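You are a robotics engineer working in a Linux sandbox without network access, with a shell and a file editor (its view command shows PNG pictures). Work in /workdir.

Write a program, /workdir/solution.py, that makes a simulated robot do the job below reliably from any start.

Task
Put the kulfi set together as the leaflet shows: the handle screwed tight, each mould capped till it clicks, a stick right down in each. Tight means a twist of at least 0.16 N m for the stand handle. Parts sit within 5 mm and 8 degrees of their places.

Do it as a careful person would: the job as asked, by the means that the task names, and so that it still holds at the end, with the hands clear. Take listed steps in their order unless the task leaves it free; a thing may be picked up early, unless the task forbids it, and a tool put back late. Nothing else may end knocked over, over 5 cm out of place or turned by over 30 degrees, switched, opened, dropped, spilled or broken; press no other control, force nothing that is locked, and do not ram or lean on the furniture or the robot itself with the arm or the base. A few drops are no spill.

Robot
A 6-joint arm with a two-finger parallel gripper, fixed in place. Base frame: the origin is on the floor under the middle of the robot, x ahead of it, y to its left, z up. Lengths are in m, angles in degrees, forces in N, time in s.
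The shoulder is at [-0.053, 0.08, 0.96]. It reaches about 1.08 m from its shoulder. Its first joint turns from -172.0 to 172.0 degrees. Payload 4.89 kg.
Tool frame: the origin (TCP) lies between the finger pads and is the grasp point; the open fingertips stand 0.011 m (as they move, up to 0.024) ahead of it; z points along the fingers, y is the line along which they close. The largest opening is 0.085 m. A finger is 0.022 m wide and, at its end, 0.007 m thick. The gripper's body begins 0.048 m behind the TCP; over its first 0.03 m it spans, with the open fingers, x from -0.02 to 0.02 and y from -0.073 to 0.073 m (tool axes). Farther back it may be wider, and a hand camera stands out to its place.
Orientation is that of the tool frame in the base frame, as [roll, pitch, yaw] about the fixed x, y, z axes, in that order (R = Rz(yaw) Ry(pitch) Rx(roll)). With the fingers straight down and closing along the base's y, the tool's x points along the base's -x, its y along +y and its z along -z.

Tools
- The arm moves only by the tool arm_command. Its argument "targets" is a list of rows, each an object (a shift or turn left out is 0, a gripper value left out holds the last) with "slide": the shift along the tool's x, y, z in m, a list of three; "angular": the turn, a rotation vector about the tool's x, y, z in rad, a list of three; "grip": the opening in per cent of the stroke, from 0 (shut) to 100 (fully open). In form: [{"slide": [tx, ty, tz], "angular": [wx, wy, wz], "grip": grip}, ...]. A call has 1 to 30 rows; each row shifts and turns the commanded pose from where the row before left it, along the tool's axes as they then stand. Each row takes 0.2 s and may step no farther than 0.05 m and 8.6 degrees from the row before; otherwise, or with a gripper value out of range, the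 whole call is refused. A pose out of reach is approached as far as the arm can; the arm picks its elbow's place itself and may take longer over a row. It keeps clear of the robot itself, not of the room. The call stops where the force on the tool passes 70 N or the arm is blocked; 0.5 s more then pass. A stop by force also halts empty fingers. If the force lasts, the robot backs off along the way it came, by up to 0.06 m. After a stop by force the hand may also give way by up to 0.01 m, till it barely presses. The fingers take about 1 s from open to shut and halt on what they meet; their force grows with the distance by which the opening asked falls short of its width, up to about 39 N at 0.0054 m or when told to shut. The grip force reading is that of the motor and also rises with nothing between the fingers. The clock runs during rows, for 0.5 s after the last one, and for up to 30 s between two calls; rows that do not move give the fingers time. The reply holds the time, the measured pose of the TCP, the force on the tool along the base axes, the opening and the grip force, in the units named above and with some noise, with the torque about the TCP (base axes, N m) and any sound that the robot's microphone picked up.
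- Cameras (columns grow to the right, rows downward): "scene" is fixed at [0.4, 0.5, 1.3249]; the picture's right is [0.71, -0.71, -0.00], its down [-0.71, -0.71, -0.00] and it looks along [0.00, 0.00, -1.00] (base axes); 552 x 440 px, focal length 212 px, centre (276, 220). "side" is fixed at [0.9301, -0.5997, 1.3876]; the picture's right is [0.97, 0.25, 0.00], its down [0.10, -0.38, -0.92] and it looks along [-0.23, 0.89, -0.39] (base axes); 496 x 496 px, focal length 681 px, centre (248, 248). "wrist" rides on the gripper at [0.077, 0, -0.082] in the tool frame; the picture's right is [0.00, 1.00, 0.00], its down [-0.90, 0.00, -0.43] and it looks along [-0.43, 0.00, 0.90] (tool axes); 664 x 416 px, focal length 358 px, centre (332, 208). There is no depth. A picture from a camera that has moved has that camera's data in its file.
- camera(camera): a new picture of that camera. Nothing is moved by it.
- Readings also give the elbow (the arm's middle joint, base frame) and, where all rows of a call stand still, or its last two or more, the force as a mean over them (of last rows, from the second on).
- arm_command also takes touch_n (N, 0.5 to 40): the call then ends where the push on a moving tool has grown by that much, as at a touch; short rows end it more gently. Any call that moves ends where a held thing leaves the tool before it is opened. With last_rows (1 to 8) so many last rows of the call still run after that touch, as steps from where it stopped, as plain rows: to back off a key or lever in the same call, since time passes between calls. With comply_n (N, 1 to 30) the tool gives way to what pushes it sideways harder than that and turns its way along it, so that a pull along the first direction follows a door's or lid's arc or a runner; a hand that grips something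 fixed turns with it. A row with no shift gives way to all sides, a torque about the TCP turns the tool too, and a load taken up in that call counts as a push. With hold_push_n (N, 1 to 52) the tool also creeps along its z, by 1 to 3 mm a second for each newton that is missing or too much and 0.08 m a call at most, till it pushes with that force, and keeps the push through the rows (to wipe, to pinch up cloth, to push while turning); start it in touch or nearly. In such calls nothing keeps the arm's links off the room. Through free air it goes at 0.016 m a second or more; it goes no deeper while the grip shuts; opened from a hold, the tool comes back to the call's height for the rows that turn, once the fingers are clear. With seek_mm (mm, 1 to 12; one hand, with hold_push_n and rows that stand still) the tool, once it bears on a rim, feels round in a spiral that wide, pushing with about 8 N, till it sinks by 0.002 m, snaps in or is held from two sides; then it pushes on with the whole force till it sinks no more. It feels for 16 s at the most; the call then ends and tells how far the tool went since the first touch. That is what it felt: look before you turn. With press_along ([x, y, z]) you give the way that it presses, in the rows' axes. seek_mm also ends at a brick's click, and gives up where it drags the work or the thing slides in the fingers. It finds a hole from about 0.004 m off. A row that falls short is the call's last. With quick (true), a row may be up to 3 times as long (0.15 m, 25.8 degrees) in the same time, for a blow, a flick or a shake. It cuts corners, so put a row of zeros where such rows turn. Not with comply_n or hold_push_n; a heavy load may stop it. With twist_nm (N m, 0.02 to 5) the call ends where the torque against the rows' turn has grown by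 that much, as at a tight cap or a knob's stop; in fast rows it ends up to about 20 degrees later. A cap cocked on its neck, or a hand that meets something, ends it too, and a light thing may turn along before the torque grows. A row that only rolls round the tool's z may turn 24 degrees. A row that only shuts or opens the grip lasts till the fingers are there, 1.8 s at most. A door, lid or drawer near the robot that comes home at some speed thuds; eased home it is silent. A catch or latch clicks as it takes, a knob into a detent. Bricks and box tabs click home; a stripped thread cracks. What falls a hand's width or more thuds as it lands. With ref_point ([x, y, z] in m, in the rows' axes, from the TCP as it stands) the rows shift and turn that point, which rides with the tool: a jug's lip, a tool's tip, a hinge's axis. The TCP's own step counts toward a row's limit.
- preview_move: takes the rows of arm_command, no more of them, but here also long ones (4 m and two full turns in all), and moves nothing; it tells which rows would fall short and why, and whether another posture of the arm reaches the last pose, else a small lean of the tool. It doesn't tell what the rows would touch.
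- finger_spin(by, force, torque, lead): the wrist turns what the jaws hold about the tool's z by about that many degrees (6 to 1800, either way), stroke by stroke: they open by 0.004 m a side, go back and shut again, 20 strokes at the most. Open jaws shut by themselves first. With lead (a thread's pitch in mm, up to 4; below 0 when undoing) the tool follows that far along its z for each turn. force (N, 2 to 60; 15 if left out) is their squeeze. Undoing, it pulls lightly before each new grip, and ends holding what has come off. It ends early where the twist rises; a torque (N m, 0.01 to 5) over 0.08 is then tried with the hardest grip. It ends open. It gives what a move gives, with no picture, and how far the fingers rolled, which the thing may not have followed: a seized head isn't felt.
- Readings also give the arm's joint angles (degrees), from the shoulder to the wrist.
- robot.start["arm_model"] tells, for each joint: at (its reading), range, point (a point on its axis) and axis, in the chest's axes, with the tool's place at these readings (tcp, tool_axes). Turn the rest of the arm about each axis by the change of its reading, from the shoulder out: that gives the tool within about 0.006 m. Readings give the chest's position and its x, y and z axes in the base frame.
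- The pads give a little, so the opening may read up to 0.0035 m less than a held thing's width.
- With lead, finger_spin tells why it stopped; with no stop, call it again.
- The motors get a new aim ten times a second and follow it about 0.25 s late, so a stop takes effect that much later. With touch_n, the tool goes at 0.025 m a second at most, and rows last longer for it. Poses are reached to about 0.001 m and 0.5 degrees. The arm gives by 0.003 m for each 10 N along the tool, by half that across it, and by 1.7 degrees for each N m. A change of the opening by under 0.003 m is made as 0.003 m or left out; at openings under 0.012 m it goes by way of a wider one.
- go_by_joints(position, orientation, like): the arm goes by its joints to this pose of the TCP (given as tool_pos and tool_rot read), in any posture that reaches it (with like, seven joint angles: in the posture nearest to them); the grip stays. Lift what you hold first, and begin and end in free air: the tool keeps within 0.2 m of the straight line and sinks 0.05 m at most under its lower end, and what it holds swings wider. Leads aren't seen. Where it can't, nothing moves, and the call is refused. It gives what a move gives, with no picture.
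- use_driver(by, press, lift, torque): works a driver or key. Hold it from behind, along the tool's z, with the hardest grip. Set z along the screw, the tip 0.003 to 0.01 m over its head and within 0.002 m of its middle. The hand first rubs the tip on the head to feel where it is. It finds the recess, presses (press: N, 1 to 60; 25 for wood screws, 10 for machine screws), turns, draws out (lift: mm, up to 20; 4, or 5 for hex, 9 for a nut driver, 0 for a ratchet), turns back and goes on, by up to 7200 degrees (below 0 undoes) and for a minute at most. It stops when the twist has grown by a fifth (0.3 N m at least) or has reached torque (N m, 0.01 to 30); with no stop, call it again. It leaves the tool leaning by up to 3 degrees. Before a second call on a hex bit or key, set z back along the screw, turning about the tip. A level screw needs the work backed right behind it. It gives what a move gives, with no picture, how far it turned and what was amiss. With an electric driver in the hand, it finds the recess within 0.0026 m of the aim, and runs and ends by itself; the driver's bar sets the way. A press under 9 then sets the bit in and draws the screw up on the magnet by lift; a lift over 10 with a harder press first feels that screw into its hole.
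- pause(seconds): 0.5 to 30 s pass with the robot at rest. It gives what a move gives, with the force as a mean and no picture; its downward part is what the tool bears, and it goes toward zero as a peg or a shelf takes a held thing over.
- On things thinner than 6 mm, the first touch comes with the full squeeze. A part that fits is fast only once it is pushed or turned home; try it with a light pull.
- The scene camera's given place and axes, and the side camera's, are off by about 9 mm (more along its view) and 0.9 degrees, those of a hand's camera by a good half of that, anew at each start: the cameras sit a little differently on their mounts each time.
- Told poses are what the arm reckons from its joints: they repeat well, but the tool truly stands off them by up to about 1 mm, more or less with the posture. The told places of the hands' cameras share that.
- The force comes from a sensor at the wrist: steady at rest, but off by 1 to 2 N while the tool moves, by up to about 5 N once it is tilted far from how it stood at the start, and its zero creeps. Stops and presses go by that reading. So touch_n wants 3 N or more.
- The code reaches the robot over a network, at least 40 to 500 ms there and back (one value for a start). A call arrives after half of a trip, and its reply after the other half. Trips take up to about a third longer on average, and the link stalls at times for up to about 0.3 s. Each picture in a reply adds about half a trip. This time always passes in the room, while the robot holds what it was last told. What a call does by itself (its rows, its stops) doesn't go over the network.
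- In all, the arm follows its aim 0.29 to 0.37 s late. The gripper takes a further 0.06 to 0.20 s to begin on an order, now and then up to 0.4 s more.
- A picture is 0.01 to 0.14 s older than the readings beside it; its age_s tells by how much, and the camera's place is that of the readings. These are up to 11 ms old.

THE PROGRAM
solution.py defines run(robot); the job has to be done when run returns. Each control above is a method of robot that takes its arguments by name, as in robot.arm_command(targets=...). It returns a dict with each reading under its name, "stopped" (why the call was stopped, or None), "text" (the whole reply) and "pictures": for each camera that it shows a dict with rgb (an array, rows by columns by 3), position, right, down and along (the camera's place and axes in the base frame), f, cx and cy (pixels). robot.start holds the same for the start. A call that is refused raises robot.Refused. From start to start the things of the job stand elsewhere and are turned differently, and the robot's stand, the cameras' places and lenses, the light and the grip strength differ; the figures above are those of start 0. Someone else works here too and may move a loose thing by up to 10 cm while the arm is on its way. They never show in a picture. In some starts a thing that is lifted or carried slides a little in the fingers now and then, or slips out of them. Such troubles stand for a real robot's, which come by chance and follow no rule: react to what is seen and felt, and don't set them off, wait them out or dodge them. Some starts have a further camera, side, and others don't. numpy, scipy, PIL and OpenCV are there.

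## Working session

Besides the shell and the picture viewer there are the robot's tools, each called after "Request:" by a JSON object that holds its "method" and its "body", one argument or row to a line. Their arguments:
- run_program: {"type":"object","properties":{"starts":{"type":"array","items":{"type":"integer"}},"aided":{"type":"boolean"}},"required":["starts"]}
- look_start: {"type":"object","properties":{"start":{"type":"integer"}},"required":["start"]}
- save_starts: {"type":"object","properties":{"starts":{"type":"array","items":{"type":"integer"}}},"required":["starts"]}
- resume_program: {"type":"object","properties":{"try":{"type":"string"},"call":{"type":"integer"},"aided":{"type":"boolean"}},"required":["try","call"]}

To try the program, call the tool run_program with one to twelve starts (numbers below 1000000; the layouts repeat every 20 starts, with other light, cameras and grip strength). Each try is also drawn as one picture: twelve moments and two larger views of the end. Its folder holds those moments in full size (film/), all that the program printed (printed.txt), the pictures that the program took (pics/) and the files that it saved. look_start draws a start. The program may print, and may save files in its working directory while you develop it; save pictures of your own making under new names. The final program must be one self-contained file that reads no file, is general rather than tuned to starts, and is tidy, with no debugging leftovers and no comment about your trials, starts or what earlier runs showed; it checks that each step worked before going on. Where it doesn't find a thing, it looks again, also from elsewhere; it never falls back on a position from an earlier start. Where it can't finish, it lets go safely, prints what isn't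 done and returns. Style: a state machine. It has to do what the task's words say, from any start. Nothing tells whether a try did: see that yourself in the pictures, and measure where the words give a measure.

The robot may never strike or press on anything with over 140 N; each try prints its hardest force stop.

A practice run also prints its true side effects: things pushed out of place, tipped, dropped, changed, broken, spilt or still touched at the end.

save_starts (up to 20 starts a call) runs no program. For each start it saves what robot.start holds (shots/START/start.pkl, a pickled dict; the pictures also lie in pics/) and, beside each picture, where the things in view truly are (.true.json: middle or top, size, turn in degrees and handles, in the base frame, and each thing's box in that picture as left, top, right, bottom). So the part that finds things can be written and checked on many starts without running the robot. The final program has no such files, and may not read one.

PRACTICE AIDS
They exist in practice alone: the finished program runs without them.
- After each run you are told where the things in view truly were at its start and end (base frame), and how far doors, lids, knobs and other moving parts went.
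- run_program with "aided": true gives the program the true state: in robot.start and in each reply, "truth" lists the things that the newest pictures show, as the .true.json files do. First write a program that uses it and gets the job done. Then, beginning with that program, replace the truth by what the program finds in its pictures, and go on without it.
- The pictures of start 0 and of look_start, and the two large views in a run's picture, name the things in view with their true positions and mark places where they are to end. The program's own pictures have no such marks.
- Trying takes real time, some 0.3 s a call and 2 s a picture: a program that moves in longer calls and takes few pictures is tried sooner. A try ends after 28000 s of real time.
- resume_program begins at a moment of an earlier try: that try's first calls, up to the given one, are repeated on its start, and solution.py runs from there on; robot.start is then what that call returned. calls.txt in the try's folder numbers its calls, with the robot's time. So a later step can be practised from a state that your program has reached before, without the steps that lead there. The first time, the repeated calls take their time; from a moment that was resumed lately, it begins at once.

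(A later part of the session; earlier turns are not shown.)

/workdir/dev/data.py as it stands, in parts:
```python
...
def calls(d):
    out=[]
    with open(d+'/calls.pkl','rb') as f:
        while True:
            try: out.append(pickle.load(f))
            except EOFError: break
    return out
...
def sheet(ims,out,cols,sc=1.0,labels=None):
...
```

Request:
{"method": "run_program", "body": {
  "starts": [301,303,307,310,312],
  "aided": true
}}

```text
start 301: the program ran to its end; ended at 1313 s after 581 calls; force stops 0; side effects: kulfi mould0 on the floor; picture: runs/021_start301/film.png
truly, at the start (base frame, m): kulfi stand middle [0.511, 0.68, 0.796], turned -40.0 degrees; mould plate middle [0.164, 0.961, 0.783], turned -34.0 degrees; kulfi mould middle [0.626, 0.346, 0.805], turned -50.0 degrees; bamboo stick middle [0.23, 0.75, 0.83], turned -51.0 degrees; kulfi mould middle [0.681, 0.393, 0.805], turned -50.0 degrees; bamboo stick middle [0.261, 0.775, 0.83], turned -51.0 degrees; kulfi mould middle [0.736, 0.439, 0.805], turned -50.0 degrees; bamboo stick middle [0.293, 0.8, 0.83], turned -51.0 degrees; kulfi mould middle [0.656, 0.264, 0.805], turned -53.0 degrees; bamboo stick middle [0.254, 0.72, 0.83], turned -51.0 degrees; kulfi mould middle [0.73, 0.31, 0.805], turned 74.0 degrees; bamboo stick middle [0.285, 0.745, 0.83], turned -51.0 degrees; kulfi mould middle [0.85, 0.338, 0.776], turned -132.0 degrees; bamboo stick middle [0.316, 0.77, 0.83], turned -51.0 degrees; stand handle middle [0.359, 0.865, 0.777], turned 57.0 degrees; mould cap middle [0.53, 0.459, 0.779], turned -50.0 degrees
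truly, at the end (base frame, m): kulfi stand middle [0.428, 0.625, 0.796], turned -43.0 degrees; mould plate middle [0.429, 0.625, 0.811], turned 78.0 degrees; kulfi mould middle [0.345, 0.153, 0.017], turned -35.0 degrees; bamboo stick middle [0.23, 0.75, 0.83], turned -51.0 degrees; kulfi mould middle [0.444, 0.689, 0.804], turned -135.0 degrees; bamboo stick middle [0.261, 0.775, 0.83], turned -51.0 degrees; kulfi mould middle [0.416, 0.561, 0.804], turned 30.0 degrees; bamboo stick middle [0.293, 0.8, 0.83], turned -51.0 degrees; kulfi mould middle [0.55, 0.666, 0.08], turned -146.0 degrees; bamboo stick middle [0.254, 0.72, 0.83], turned -51.0 degrees; kulfi mould middle [0.38, 0.669, 0.804], turned 61.0 degrees; bamboo stick middle [0.285, 0.745, 0.83], turned -51.0 degrees; kulfi mould middle [0.491, 0.645, 0.804], turned -19.0 degrees; bamboo stick middle [0.316, 0.77, 0.83], turned -51.0 degrees; stand handle middle [0.428, 0.625, 0.87], turned -28.0 degrees; mould cap middle [0.53, 0.459, 0.779], turned -50.0 degrees
survey: the stand is not where it was
plate: the plate is not seen where the fingers should hold it
mould: the mould slipped out of the fingers
mould: the mould slipped out of the fingers
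mould: the mould slipped out of the fingers
mould: the mould slipped out of the fingers
Not done: mould, cap, stick

start 303: the program ran to its end; ended at 1266 s after 520 calls; force stops 0; side effects: none; picture: runs/021_start303/film.png
truly, at the start (base frame, m): kulfi stand middle [0.416, 0.702, 0.796], turned -163.0 degrees; mould plate middle [0.049, 0.947, 0.783], turned 25.0 degrees; kulfi mould middle [0.644, 0.408, 0.805], turned -102.0 degrees; bamboo stick middle [0.17, 0.781, 0.83], turned -48.0 degrees; kulfi mould middle [0.666, 0.472, 0.805], turned -41.0 degrees; bamboo stick middle [0.199, 0.808, 0.83], turned -48.0 degrees; kulfi mould middle [0.715, 0.54, 0.805], turned 2.0 degrees; bamboo stick middle [0.229, 0.834, 0.83], turned -48.0 degrees; kulfi mould middle [0.676, 0.326, 0.805], turned 9.0 degrees; bamboo stick middle [0.195, 0.753, 0.83], turned -48.0 degrees; kulfi mould middle [0.776, 0.363, 0.776], turned 57.0 degrees; bamboo stick middle [0.225, 0.779, 0.83], turned -48.0 degrees; kulfi mould middle [0.769, 0.478, 0.805], turned -41.0 degrees; bamboo stick middle [0.254, 0.806, 0.83], turned -48.0 degrees; stand handle middle [0.315, 0.904, 0.778], turned -49.0 degrees; mould cap middle [0.507, 0.515, 0.779], turned -41.0 degrees
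truly, at the end (base frame, m): kulfi stand middle [0.469, 0.766, 0.796], turned -163.0 degrees; mould plate middle [0.469, 0.765, 0.811], turned -42.0 degrees; kulfi mould middle [0.65, 0.528, 0.79], turned -139.0 degrees; bamboo stick middle [0.17, 0.781, 0.83], turned -48.0 degrees; kulfi mould middle [0.42, 0.81, 0.804], turned -73.0 degrees; bamboo stick middle [0.199, 0.808, 0.83], turned -48.0 degrees; kulfi mould middle [0.456, 0.701, 0.804], turned 10.0 degrees; bamboo stick middle [0.229, 0.834, 0.83], turned -48.0 degrees; kulfi mould middle [0.482, 0.83, 0.804], turned 36.0 degrees; bamboo stick middle [0.195, 0.753, 0.83], turned -48.0 degrees; kulfi mould middle [0.517, 0.72, 0.804], turned 103.0 degrees; bamboo stick middle [0.225, 0.779, 0.83], turned -48.0 degrees; kulfi mould middle [0.533, 0.786, 0.804], turned -37.0 degrees; bamboo stick middle [0.254, 0.806, 0.83], turned -48.0 degrees; stand handle middle [0.469, 0.766, 0.87], turned -148.0 degrees; mould cap middle [0.507, 0.515, 0.779], turned -41.0 degrees
survey: the stand is not where it was
mould: the mould slipped out of the fingers
mould: the mould slipped out of the fingers
mould: the mould slipped out of the fingers
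mould: the mould slipped out of the fingers
mould: the mould slipped out of the fingers
Not done: mould, cap, stick

start 307: the program ran to its end; ended at 784 s after 344 calls; force stops 0; side effects: none; picture: runs/021_start307/film.png
truly, at the start (base frame, m): kulfi stand middle [0.347, 0.646, 0.796], turned -142.0 degrees; mould plate middle [0.061, 0.917, 0.787], turned 3.0 degrees; kulfi mould middle [0.525, 0.306, 0.805], turned -143.0 degrees; bamboo stick middle [0.132, 0.726, 0.83], turned -36.0 degrees; kulfi mould middle [0.571, 0.377, 0.805], turned -45.0 degrees; bamboo stick middle [0.156, 0.759, 0.83], turned -36.0 degrees; kulfi mould middle [0.652, 0.436, 0.805], turned -154.0 degrees; bamboo stick middle [0.179, 0.791, 0.83], turned -36.0 degrees; kulfi mould middle [0.574, 0.26, 0.805], turned 91.0 degrees; bamboo stick middle [0.163, 0.704, 0.83], turned -36.0 degrees; kulfi mould middle [0.632, 0.345, 0.805], turned 78.0 degrees; bamboo stick middle [0.187, 0.736, 0.83], turned -36.0 degrees; kulfi mould middle [0.723, 0.435, 0.777], turned -47.0 degrees; bamboo stick middle [0.21, 0.769, 0.83], turned -36.0 degrees; stand handle middle [0.191, 0.831, 0.781], turned 138.0 degrees; mould cap middle [0.37, 0.446, 0.777], turned 85.0 degrees
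truly, at the end (base frame, m): kulfi stand middle [0.347, 0.646, 0.796], turned -142.0 degrees; mould plate middle [0.347, 0.646, 0.811], turned -30.0 degrees; kulfi mould middle [0.29, 0.612, 0.804], turned 142.0 degrees; bamboo stick middle [0.132, 0.726, 0.83], turned -36.0 degrees; kulfi mould middle [0.403, 0.613, 0.804], turned -81.0 degrees; bamboo stick middle [0.156, 0.759, 0.83], turned -36.0 degrees; kulfi mould middle [0.347, 0.711, 0.804], turned 135.0 degrees; bamboo stick middle [0.179, 0.791, 0.83], turned -36.0 degrees; kulfi mould middle [0.29, 0.679, 0.804], turned 120.0 degrees; bamboo stick middle [0.163, 0.704, 0.83], turned -36.0 degrees; kulfi mould middle [0.403, 0.679, 0.804], turned 144.0 degrees; bamboo stick middle [0.187, 0.736, 0.83], turned -36.0 degrees; kulfi mould middle [0.348, 0.579, 0.804], turned 27.0 degrees; bamboo stick middle [0.21, 0.769, 0.83], turned -36.0 degrees; stand handle middle [0.347, 0.646, 0.87], turned -18.0 degrees; mould cap middle [0.37, 0.446, 0.777], turned 85.0 degrees
mould: the mould slipped out of the fingers
mould: the mould slipped out of the fingers
mould: the mould slipped out of the fingers
mould: the mould slipped out of the fingers
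mould: the mould slipped out of the fingers
Not done: cap, stick

start 310: the program ran to its end; ended at 856 s after 369 calls; force stops 0; side effects: none; picture: runs/021_start310/film.png
truly, at the start (base frame, m): kulfi stand middle [0.474, 0.617, 0.796], turned 109.0 degrees; mould plate middle [0.123, 0.888, 0.787], turned -154.0 degrees; kulfi mould middle [0.652, 0.299, 0.805], turned -48.0 degrees; bamboo stick middle [0.185, 0.694, 0.83], turned -44.0 degrees; kulfi mould middle [0.705, 0.347, 0.805], turned -48.0 degrees; bamboo stick middle [0.213, 0.722, 0.83], turned -44.0 degrees; kulfi mould middle [0.759, 0.395, 0.805], turned -48.0 degrees; bamboo stick middle [0.241, 0.751, 0.83], turned -44.0 degrees; kulfi mould middle [0.721, 0.232, 0.805], turned 114.0 degrees; bamboo stick middle [0.212, 0.667, 0.83], turned -44.0 degrees; kulfi mould middle [0.755, 0.292, 0.805], turned -48.0 degrees; bamboo stick middle [0.24, 0.696, 0.83], turned -44.0 degrees; kulfi mould middle [0.83, 0.352, 0.805], turned 173.0 degrees; bamboo stick middle [0.268, 0.724, 0.83], turned -44.0 degrees; stand handle middle [0.354, 0.777, 0.778], turned -42.0 degrees; mould cap middle [0.553, 0.409, 0.779], turned -48.0 degrees
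truly, at the end (base frame, m): kulfi stand middle [0.474, 0.618, 0.796], turned 108.0 degrees; mould plate middle [0.474, 0.617, 0.811], turned 109.0 degrees; kulfi mould middle [0.453, 0.679, 0.804], turned -89.0 degrees; bamboo stick middle [0.185, 0.694, 0.83], turned -44.0 degrees; kulfi mould middle [0.517, 0.667, 0.804], turned -50.0 degrees; bamboo stick middle [0.213, 0.722, 0.83], turned -44.0 degrees; kulfi mould middle [0.695, 0.413, 0.784], turned -128.0 degrees; bamboo stick middle [0.241, 0.751, 0.83], turned -44.0 degrees; kulfi mould middle [0.409, 0.63, 0.804], turned 142.0 degrees; bamboo stick middle [0.212, 0.667, 0.83], turned -44.0 degrees; kulfi mould middle [0.538, 0.604, 0.804], turned 48.0 degrees; bamboo stick middle [0.24, 0.696, 0.83], turned -44.0 degrees; kulfi mould middle [0.918, 0.304, 0.777], turned 19.0 degrees; bamboo stick middle [0.268, 0.724, 0.83], turned -44.0 degrees; stand handle middle [0.474, 0.618, 0.87], turned -143.0 degrees; mould cap middle [0.553, 0.409, 0.779], turned -48.0 degrees
mould: the mould slipped out of the fingers
mould: the mould slipped out of the fingers
mould: the mould slipped out of the fingers
mould: the mould slipped out of the fingers
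mould: no grip on the mould was found
mould: no grip on the mould was found
mould: no grip on the mould was found
mould: no grip on the mould was found
mould: no grip on the mould was found
Not done: mould, cap, stick

start 312: the program ran to its end; ended at 1018 s after 462 calls; force stops 0; side effects: none; picture: runs/021_start312/film.png
truly, at the start (base frame, m): kulfi stand middle [0.421, 0.739, 0.796], turned 45.0 degrees; mould plate middle [0.073, 0.944, 0.786], turned 167.0 degrees; kulfi mould middle [0.581, 0.362, 0.805], turned 32.0 degrees; bamboo stick middle [0.177, 0.79, 0.83], turned -47.0 degrees; kulfi mould middle [0.641, 0.448, 0.805], turned -45.0 degrees; bamboo stick middle [0.206, 0.817, 0.83], turned -47.0 degrees; kulfi mould middle [0.703, 0.522, 0.805], turned 39.0 degrees; bamboo stick middle [0.235, 0.844, 0.83], turned -47.0 degrees; kulfi mould middle [0.683, 0.275, 0.776], turned 34.0 degrees; bamboo stick middle [0.202, 0.762, 0.83], turned -47.0 degrees; kulfi mould middle [0.765, 0.36, 0.776], turned -156.0 degrees; bamboo stick middle [0.232, 0.789, 0.83], turned -47.0 degrees; kulfi mould middle [0.759, 0.478, 0.805], turned -53.0 degrees; bamboo stick middle [0.261, 0.816, 0.83], turned -47.0 degrees; stand handle middle [0.273, 0.9, 0.781], turned -76.0 degrees; mould cap middle [0.468, 0.485, 0.779], turned -110.0 degrees
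truly, at the end (base frame, m): kulfi stand middle [0.421, 0.739, 0.796], turned 45.0 degrees; mould plate middle [0.421, 0.739, 0.811], turned 106.0 degrees; kulfi mould middle [0.485, 0.723, 0.804], turned 132.0 degrees; bamboo stick middle [0.177, 0.79, 0.83], turned -47.0 degrees; kulfi mould middle [0.404, 0.803, 0.804], turned 88.0 degrees; bamboo stick middle [0.206, 0.817, 0.83], turned -47.0 degrees; kulfi mould middle [0.468, 0.786, 0.804], turned 106.0 degrees; bamboo stick middle [0.235, 0.844, 0.83], turned -47.0 degrees; kulfi mould middle [0.376, 0.691, 0.804], turned -167.0 degrees; bamboo stick middle [0.202, 0.762, 0.83], turned -47.0 degrees; kulfi mould middle [0.882, 0.166, 0.776], turned 70.0 degrees; bamboo stick middle [0.232, 0.789, 0.83], turned -47.0 degrees; kulfi mould middle [0.825, 0.617, 0.777], turned -155.0 degrees; bamboo stick middle [0.261, 0.816, 0.83], turned -47.0 degrees; stand handle middle [0.421, 0.739, 0.87], turned -51.0 degrees; mould cap middle [0.468, 0.485, 0.779], turned -110.0 degrees
handle: the handle slipped out of the fingers
mould: the mould slipped out of the fingers
mould: the mould slipped out of the fingers
mould: the mould slipped out of the fingers
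mould: the mould slipped out of the fingers
mould: the mould slipped out of the fingers
mould: no grip on the mould was found
mould: no grip on the mould was found
mould: no grip on the mould was found
mould: no grip on the mould was found
Not done: mould, cap, stick
```

```bash
cd /workdir/dev; export OMP_NUM_THREADS=1 OPENBLAS_NUM_THREADS=1; python brief.py 021 | sed -E 's/ (ca|st)[0-9]+(\/[0-9]+)?//g; s/!![0-9]+:[^<]*//g; s/<SETBACK the mould slipped out of the fingers>//' | cut -c1-200
```

```text
== 021_start301
0 SURVEY h0.7606 [stand 1:15] pl3/3 [plate 1:20] [handle 1:12@94] [mould 6:13,12,12,11,11,3@85] [cap 6:12,12,12,11,11,10] [stick 6:15,15,14,12,12,9] <SETBACK the stand is not where it was>
44 RECOVER
59 PLATE pl58/3 c2.3 s0 w32 p25 t18>25 pl69 pl66 H22 <SETBACK the plate is not seen where the fingers should hold it>
77 RECOVER H22
100 PLATE pl62/4 c2.5 s0 w32 p25 t18>25 pl66 pl71 H55 L0.3 pl62
123 HANDLE ha50 c11.8 sN w28 p105 t13>18 ha45 ha46 H45 L0.1 mo64 mo66 mo57 [handle 1:12@88]
152 HANDLE ha43 c2.7 s0 w10 p45 t43>45 ha48 ha37 H54 pl61 L0.2 ha53
173 TIGHTEN ha55 ha54 pl67 ha53/3 <sunk 0.005827875517133041 True>
188 MOULD mo41 c3.6 s2 w42 p65 t20>65 mo52 mo47 <DROP mould 0.4 0.06> 
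205 RECOVER [mould 1:7@84]
214 MOULD mo48 c7.1 s4 w42 p75 t15>75 mo54 mo61 H75 pl49 L0.2 mo72
234 MOULD c0.9 s5 w42 p10 t10>10 mo71 mo65 <DROP mould 1.13 0.102> 
246 RECOVER mo15 mo28/3 mo14/4 [mould 1:]
255 MOULD c0.9 s5 w42 p5 t5>5 mo72 mo76 H76 pl66 L-0.2 mo76
272 MOULD c0.9 s0 w42 p5 t5>5 mo71 mo70 <DROP mould 0.93 0.122> 
284 RECOVER mo16/5 [mould 2:6@85]
293 MOULD mo48 c3.1 s2 w42 p50 t34>50 mo45 mo45 H44/3mm pl61 L0.8 mo56
313 MOULD c0.8 s0 w42 p5 t5>5 mo69 mo67 <DROP mould 0.24 0.051> 
324 RECOVER [mould 2:]
333 MOULD c0.9 s0 w42 p10 t10>10 mo68 mo71 H67 pl60 L0.4 mo72
350 SURVEY mo16/2 mo16 [mould 2:] [mould 2:] [mould 2:] [mould 2:] [mould 2:]
436 SURVEY mo16/2 mo17 [mould 2:] [mould 2:] [mould 2:]
501 SURVEY mo16 mo19/2 [mould 2:] [mould 2:] [mould 2:] [mould 2:]
== 021_start303
0 SURVEY h0.7617 [stand 1:28] pl3/2 [plate 1:27] [handle 1:15@82] [mould 6:28,27,26,24,24,12@84] [cap 6:20,19,19,19,17,17] [stick 6:22,21,20,19,14,13] <SETBACK the stand is not where it was>
44 RECOVER
59 PLATE pl64 c2.0 s0 w32 p20 t13>20 pl73 pl69 H65 L-0.2 pl67
82 HANDLE ha47 c3.8 s0 w10 p60 t22>60 ha44 ha48 H39 pl73 L0.8 ha46
104 TIGHTEN ha60 ha59 pl72 ha59/2 <sunk 0.004781417508290864 True>
119 MOULD mo53 c2.9 s4 w42 p55 t29>55 mo52 mo54 <DROP mould 0.62 0.082> 
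136 RECOVER [mould 1:12@84]
145 MOULD mo51 c2.8 s0 w42 p45 t39>45 mo60 mo66 H66 pl61 L-0.3 mo87/2
168 MOULD c2.8 s1 w42 p30 t30>30 mo78 mo75 <DROP mould 0.47 0.048> 
179 RECOVER mo18 [mould 1:37]
186 MOULD c2.8 s5 w42 p5 t5>5 mo84 mo78 H82 pl62 L0.2 mo83
202 MOULD c2.8 s1 w42 p30 t30>30 mo83 mo81 <DROP mould 0.31 0.036> 
213 RECOVER [mould 1:37]
221 MOULD c2.8 s3 w42 p15 t15>15 mo85 mo80 H81 pl62 L0.1 mo85
238 MOULD c2.8 s1 w42 p30 t30>30 mo82 mo73 <DROP mould 1.04 0.087> 
251 RECOVER [mould 1:]
259 MOULD c2.8 s1 w42 p30 t30>30 mo84 mo66 H65 pl61 L0.4 mo74
276 MOULD c3.2 s2 w42 p10 t10>10 mo77 mo74 <DROP mould 0.5 0.059> 
287 RECOVER [mould 2:33]
295 MOULD c3.7 s2 w42 p15 t15>15 mo80 mo75 H82 pl57 L0.5 mo80
312 SURVEY mo16 [mould 1:] [mould 1:] [mould 1:] [mould 1:]
389 SURVEY mo19 [mould 1:] [mould 1:]
446 SURVEY mo15/2 [mould 1:] [mould 1:] ? ? [mould 1:] [mould 1:]
== 021_start307
0 SURVEY h0.7603 [stand 1:25] pl3/2 [plate 1:30] [handle 1:13@87] [mould 6:31,29,28,28,28,8@83] [cap 6:24,22,20,20,18,17] [stick 6:19,15,14,14,11,9]
45 PLATE c1.4 s0 w32 p10 t10>10 pl70 pl68 H66 L0.2 pl66
62 HANDLE ha47 c4.4 s0 w10 p75 t12>75 ha48/2 ha41 H50 ? L0.1 ha58
84 TIGHTEN ha59 ha59 pl73 ha58/3 <sunk 0.005162561039112279 True>
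98 MOULD mo55 c3.6 s0 w42 p70 t15>70 mo71 mo68 <DROP mould 0.87 0.109> 
116 RECOVER mo0 [mould 1:12@82]
124 MOULD mo56/2 c5.1 s5 w42 p85 t0>85 mo60 mo67 H80 ? L0.4 mo89
144 MOULD c0.9 s2 w42 p10 t10>10 mo77 mo70 <DROP mould 1.1 0.058> 
157 RECOVER mo16/2 [mould 1:17@84]
164 MOULD mo60 c0.9 s2 w42 p5 t5>5 mo82 mo73 H80 pl65 L-0.1 mo84/2
185 MOULD mo57 c0.9 s1 w42 p10 t10>10 mo78 mo66 <DROP mould 0.32 0.027> 
203 RECOVER [mould 1:23@84]
211 MOULD mo58 c3.9 s4 w42 p50 t33>50 mo55 mo61 H62 pl63 L0.3 mo64
232 MOULD mo59 c0.9 s1 w42 p10 t10>10 mo81 mo68 <DROP mould 1.04 0.058> 
250 RECOVER mo11/3 [mould 2:20@84,11@84]
257 MOULD mo57 c3.2 s0 w42 p45 t39>45 mo69 mo62 H65 pl53 L0.8 mo80
278 MOULD mo57 c4.5 s3 w42 p35 t49>35 mo51 mo56 <DROP mould 0.22 0.06> 
295 RECOVER pl39 [mould 1:18@84]
304 MOULD mo58/2 c7.4 s1 w42 p50 t38>50 mo71 mo73 H72 pl62 L0.4 mo84
326 MOULD c1.9 s3 w42 p30 t30>30 mo74 mo71 H85 pl52 L0.3 mo83
== 021_start310
0 SURVEY h0.7603 [stand 1:17] pl4/3 [plate 1:24] [handle 1:11@82] [mould 6:16,15,14,13,13,12] [cap 6:13,13,12,12,10,10] [stick 6:16,15,13,11,8,8]
45 PLATE pl64 c1.3 s0 w32 p10 t2>10 pl68 pl68 H61 L-0.6 pl60
67 HANDLE ha44 c3.4 s0 w10 p65 t20>65 ha44 ha40 H51/2mm pl67 L7.4 L-0.6 ha39
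89 TIGHTEN ha57 ha57 pl71 ha56/3 <sunk 0.005586168582491058 True>
104 MOULD c0.9 s2 w42 p10 t10>10 mo75 mo67 <DROP mould 1.16 0.057> 
117 RECOVER mo13/4 mo19 mo11 [mould 1:23]
125 MOULD c1.0 s2 w42 p15 t15>15 mo68 mo65 H61 pl63 L-0.2 mo72
141 MOULD c0.9 s3 w42 p5 t5>5 mo75 mo71 <DROP mould 0.88 0.092> 
152 RECOVER mo11 mo23 [mould 1:11@84]
160 MOULD mo48 c0.9 s3 w42 p10 t9>10 mo75 mo77 H71 pl61 L0.4 mo77
182 MOULD mo49 c0.9 s1 w42 p5 t5>5 mo74 mo74 <DROP mould 0.45 0.031> 
200 RECOVER mo16 [mould 1:21]
207 MOULD mo47 c0.9 s1 w42 p10 t10>10 mo73 mo70 H70 pl60 L-0.0 mo77
228 MOULD mo48 c0.8 s4 w42 p5 t5>5 mo70 mo73 <DROP mould 0.88 0.158> 
244 RECOVER [mould 1:10@85]
252 MOULD mo49 mo51 c0.9 s4 w42 p10 t10>10 mo74 mo72 H72/8mm pl56 L0.5 mo69
281 MOULD mo49 mo52 <SETBACK no grip on the mould was found>
293 RECOVER mo17/2 mo25/3 [mould 1:10@84]
301 MOULD mo50 mo51 <SETBACK no grip on the mould was found>
311 RECOVER mo13 mo26/3 [mould 1:11@84]
320 MOULD mo47 mo53 <SETBACK no grip on the mould was found>
330 RECOVER mo15 mo24/3 [mould 1:9@84]
338 MOULD mo49 mo51 <SETBACK no grip on the mould was found>
348 RECOVER mo14 mo25/3 [mould 1:10@84]
356 MOULD mo51 mo52 <SETBACK no grip on the mould was found>
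== 021_start312
0 SURVEY h0.7592 [stand 1:18] pl4/4 [plate 1:20] [handle 1:16@88] [mould 6:11,11,8,7,5@85,4@85] [cap 6:13,13,12,11,11,10] [stick 6:16,13,13,12,9,6]
44 PLATE pl64 c2.0 s0 w32 p20 t14>20 pl69 pl66 H64 L-0.0 pl61
68 HANDLE ha41/4 c7.8 sN w28 p105 t18>17 ha42 ha38 <home> <SETBACK the handle slipped out of the fingers>
84 RECOVER [handle 1:]
92 SURVEY ha14/4 [handle 1:16@87]
139 HANDLE ha46/2 c8.1 sN w10 p105 t17>17 ha37 ha36 H49 L-0.0 pl59 ha17 [handle 1:13@87]
170 HANDLE ha47 c2.6 s0 w28 p60 t27>60 ha46/2 ha47 H53 pl65 L-1.7 ha55
190 TIGHTEN ha53 ha56 pl70 ha56/3 <sunk 0.005518706309791455 True>
204 MOULD mo47 c2.9 s0 w42 p55 t29>55 mo48 mo47 <DROP mould 0.56 0.078> 
222 RECOVER [mould 1:12@85]
231 MOULD mo49 c2.6 s5 w42 p35 t49>35 mo51 mo53 H61/6mm/4dg pl54 L-0.4 mo67
253 MOULD mo53 c3.8 s0 w42 p70 t14>70 mo61 mo61 <DROP mould 0.22 0.044> 
270 RECOVER [mould 1:6@84]
278 MOULD mo47 c1.4 s2 w42 p5 t5>5 mo71 mo67 H72 pl62 L-0.2 mo70
299 MOULD mo44 c1.5 s3 w42 p15 t15>15 mo71 mo74 <DROP mould 0.45 0.051> 
317 RECOVER [mould 1:21]
325 MOULD mo47 c1.5 s3 w42 p15 t15>15 mo80 mo66 H62 pl63 L-0.2 mo76
347 MOULD mo43 c0.9 s1 w42 p5 t5>5 mo73 mo74 <DROP mould 0.81 0.047> 
365 RECOVER [mould 1:22]
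372 MOULD mo46 c0.9 s1 w42 p10 t10>10 mo73 mo76 H70 pl61 L-0.1 mo73
394 MOULD mo43 c1.9 s4 w42 p30 t30>30 mo67 mo63 <DROP mould 1.2 0.178> 
412 RECOVER mo15/2 [mould 1:]
421 MOULD mo47 <SETBACK no grip on the mould was found>
427 RECOVER [mould 2:5@85]
433 MOULD mo47 <SETBACK no grip on the mould was found>
437 RECOVER [mould 2:5@85]
444 MOULD mo47 <SETBACK no grip on the mould was found>
448 RECOVER [mould 2:5@85]
455 MOULD mo47 <SETBACK no grip on the mould was found>
```

```bash
cd /workdir/dev; python - <<'E'
import cv2,numpy as np
ims=[]
for s in (303,310,312,301):
    im=cv2.imread(f'/workdir/runs/021_start{s}/film.png'); ims.append(im[600:,:])
cv2.imwrite('/workdir/v/s.png',np.vstack(ims))
E
ls /workdir/runs/021_start303 /workdir/runs/021_start303/film | head -40; cat pv.py
```

```text
/workdir/runs/021_start303:
calls.pkl
calls.txt
film
film.png
log.txt
pics
printed.txt
solution.py
state104.z
state119.z
state136.z
state145.z
state168.z
state179.z
state186.z
state202.z
state213.z
state221.z
state238.z
state251.z
state259.z
state276.z
state287.z
state295.z
state312.z
state389.z
state44.z
state446.z
state59.z
state82.z

/workdir/runs/021_start303/film:
00_0s.png
01_25s.png
02_65s.png
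03_126s.png
04_165s.png
05_233s.png
06_384s.png
"pictures of a run: pv.py run n,n,.. cols scale"
from lib import *
d=glob.glob(f'/workdir/runs/{sys.argv[1]}*')[0]; P={p['n']:p for p in pics(d)}
ns=[n for n in eval(sys.argv[2]) if n in P]; sheet([P[n]['rgb'] for n in ns],'/workdir/v/s.png',int(sys.argv[3]),float(sys.argv[4]),ns)
```

```bash
cd /workdir/dev; export OMP_NUM_THREADS=1 OPENBLAS_NUM_THREADS=1; sed -n '/^7[6-9] /,/^86 /p' /workdir/runs/021_start312/log.txt | cut -c1-200 | head -20; echo; sed -n '/^6[6-9] /,/^100 /p' /workdir/runs/021_start301/log.txt | cut -c1-200 | head -60; cat > mv.py <<'E'
"pictures of several runs: mv.py '[(run,[calls])]' cols scale"
from lib import *
ims=[];ns=[]
for run,want in eval(sys.argv[1]):
    d=glob.glob(f'/workdir/runs/{run}*')[0]; C=calls(d); cams=[n for n,c in enumerate(C) if c[0]=='camera']
    for n in want:
        n=min(cams,key=lambda c:abs(c-n)); ims.append(cv2.imdecode(C[n][2]['picture']['rgb'],cv2.IMREAD_COLOR)); ns.append(f'{run[-3:]}:{n}')
sheet(ims,'/workdir/v/s.png',int(sys.argv[2]),float(sys.argv[3]),ns)
E
python mv.py "[('021_start301',[70,77,80]),('021_start303',[254,256,258]),('021_start310',[285,291,298]),('021_start312',[416,420,425])]" 3 0.9
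```

```text
76 arm_command 1  [0.2627, 0.9181, 0.9396] j6 143.0 F [0.6, 0.3, -0.9] Mz 0.03 g 0.0367 0.0 t 178.5  
77 arm_command 5  [0.2626, 0.9178, 0.8383] j6 143.0 F [0.6, -0.1, -0.5] Mz 0.05 g 0.0367 0.1 t 180.2  
78 camera 
   # refit handle None 1 0.4160479003101471 [-0.082 -0.815  0.483] [ 0.216  0.598 -0.01 ]
79 arm_command 11 {'touch_n': 4} [0.2598, 0.9307, 0.7955] j6 144.1 F [-0.1, -0.3, -0.5] Mz 0.02 g 0.0367 0.1 t 183.4  
   # reached handle [ 0.56  -0.037  0.227]
80 camera 
   # refit handle None 1 0.3759483641518376 [-0.591 -0.238  0.287] [ 0.486  0.324 -0.02 ]
81 arm_command 1  [0.2598, 0.9306, 0.7957] j6 144.1 F [0.1, 0.0, -0.4] Mz 0.03 g 0.0275 37.6 t 185.0  
82 arm_command 3  [0.2596, 0.9307, 0.8154] j6 144.1 F [0.5, 0.6, -2.0] Mz 0.01 g 0.0275 36.8 t 186.5  
   # home
83 arm_command 15  [0.255, 0.9128, 0.9351] j6 143.9 F [0.1, -0.2, -0.7] Mz 0.0 g 0.0 29.2 t 188.6 stopped in row 7: the held thing left the tool; the commanded pose is now the measured one 
84 go_by_joint 0 {'position': [0.17512829364686916, 0.5378154664956748, 1.0892294998070409], 'orientation': [-180.0, 0.0, -116.1815622700227], 'like': [-21.1, -11.3, 0.0, 117.2, 106.1, 90.0, -21.2]} [
   # SETBACK the handle slipped out of the fingers
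   # STATE RECOVER
85 arm_command 10  [0.1532, 0.5403, 1.0891] j6 72.3 F [0.3, 0.2, -0.4] Mz 0.01 g 0.0 29.7 t 195.2  
86 arm_command 6  [0.1532, 0.5404, 0.9601] j6 72.2 F [0.0, -0.1, 0.3] Mz 0.02 g 0.0 30.1 t 197.1  

66 arm_command 13  [0.1646, 0.9394, 0.9032] j6 -29.4 F [-0.7, 0.2, -0.4] Mz -0.05 g 0.0 29.4 t 145.3  
67 arm_command 1  [0.1646, 0.9394, 0.9033] j6 -29.4 F [-0.4, 0.2, -0.5] Mz -0.03 g 0.0408 0.0 t 147.2  
68 arm_command 3  [0.1646, 0.9397, 0.8481] j6 -29.4 F [-0.8, 0.3, 0.1] Mz -0.05 g 0.0403 0.0 t 148.7  
69 camera 
   # refit plate None 1 0.6883067231433236 [ 0.085 -0.567  0.793] [-0.293  0.049 -0.055]
70 arm_command 10 {'touch_n': 4} [0.1642, 0.9526, 0.806] j6 -29.1 F [-0.7, 0.5, -0.4] Mz -0.02 g 0.0403 0.0 t 152.3  
   # reached plate [ 0.26  -0.216 -0.041]
71 camera 
   # refit plate None 1 0.6634088455974171 [0.294 0.174 0.07 ] [0.032 0.036 0.076]
72 arm_command 1  [0.1641, 0.9525, 0.8062] j6 -29.1 F [-0.4, 0.7, -0.8] Mz -0.01 g 0.0291 38.6 t 154.7  
73 arm_command 3  [0.164, 0.9523, 0.826] j6 -29.1 F [-0.6, 1.3, -1.1] Mz -0.05 g 0.0291 38.7 t 156.3  
74 arm_command 5  [0.1638, 0.9527, 0.9539] j6 -29.1 F [0.0, 0.2, -1.6] Mz -0.02 g 0.0291 38.6 t 158.5  
75 arm_command 12  [0.42, 0.6177, 0.9528] j6 14.5 F [-0.8, 0.3, -1.0] Mz -0.06 g 0.0291 38.6 t 161.8  
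76 arm_command 3  [0.42, 0.6182, 0.9082] j6 14.4 F [-0.3, 0.4, -1.2] Mz -0.03 g 0.0291 38.7 t 163.4  
77 camera 
   # held plate [0.154 0.22  0.183]
   # SETBACK the plate is not seen where the fingers should hold it
   # STATE RECOVER
78 arm_command 3  [0.4203, 0.6184, 0.9175] j6 14.4 F [-0.4, 0.7, -2.3] Mz -0.08 g 0.0291 38.9 t 165.7  
79 arm_command 2  [0.42, 0.6181, 0.9479] j6 14.4 F [-1.2, 1.0, -2.3] Mz -0.12 g 0.0291 38.6 t 167.2  
80 arm_command 12  [0.1645, 0.9519, 0.9489] j6 -29.1 F [-0.5, 0.4, -1.4] Mz -0.04 g 0.0291 38.4 t 170.6  
81 arm_command 4  [0.1645, 0.9524, 0.8607] j6 -29.1 F [0.0, 0.8, -0.8] Mz 0.0 g 0.0291 38.6 t 172.4  
82 camera 
   # held plate [0.216 0.225 0.174]
83 arm_command 30 {'touch_n': 5.0} [0.1653, 0.9531, 0.8061] j6 -29.1 F [-0.7, 0.8, -0.1] Mz 0.0 g 0.0291 38.9 t 176.6 stopped in row 13: the force on the tool changed by as much as was asked; the comm
84 arm_command 1  [0.1653, 0.953, 0.8061] j6 -29.1 F [-0.5, 0.8, 0.0] Mz -0.02 g 0.0393 0.0 t 178.2  
85 arm_command 4  [0.1659, 0.9387, 0.8495] j6 -29.4 F [-1.1, 1.0, -0.5] Mz -0.06 g 0.0393 0.1 t 180.0  
86 arm_command 4  [0.1651, 0.939, 0.9617] j6 -29.4 F [-0.5, 1.1, 0.0] Mz -0.02 g 0.0393 0.1 t 181.8  
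87 arm_command 12  [0.4301, 0.5986, 0.9627] j6 -71.6 F [0.0, 0.4, 0.3] Mz 0.01 g 0.0393 0.2 t 185.3  
88 camera 
89 arm_command 10  [0.4057, 0.6016, 0.9628] j6 -0.2 F [0.5, 0.0, -0.5] Mz 0.01 g 0.0393 0.0 t 188.9  
90 arm_command 2  [0.4057, 0.6015, 0.9627] j6 -0.3 F [0.3, 0.1, -0.3] Mz 0.0 g 0.0393 0.1 t 190.2  
91 camera 
92 arm_command 10  [0.3991, 0.6265, 0.9624] j6 71.8 F [0.5, -0.2, 0.0] Mz 0.03 g 0.0393 0.1 t 193.8  
93 arm_command 2  [0.3991, 0.6263, 0.9613] j6 71.8 F [-0.1, -0.1, 0.0] Mz 0.0 g 0.0393 0.0 t 195.2  
94 camera 
   # refit stand 0 3 0.5384474277422339 [-0.072  0.06   0.111] [0.016 0.034 1.5  ]
   # refit cap None 3 0.5789756921118279 [ 0.927 -0.405 -1.164] [ 0.235  0.112 -0.007]
   # refit cap None 3 0.5498328077422078 [ 1.096 -0.415 -1.49 ] [-2.382  0.42   0.076]
95 arm_command 4  [0.4459, 0.6135, 0.8956] j6 78.5 F [-0.4, -0.1, 0.4] Mz -0.01 g 0.0393 0.0 t 197.8  
96 camera 
97 arm_command 12  [0.4416, 0.6398, 0.8953] j6 -0.1 F [-0.2, -0.3, 0.3] Mz 0.0 g 0.0393 0.1 t 201.9  
98 camera 
99 arm_command 11  [0.4145, 0.6404, 0.8954] j6 -78.4 F [0.7, 0.0, -1.0] Mz 0.01 g 0.0393 0.1 t 205.8  
100 camera 
```

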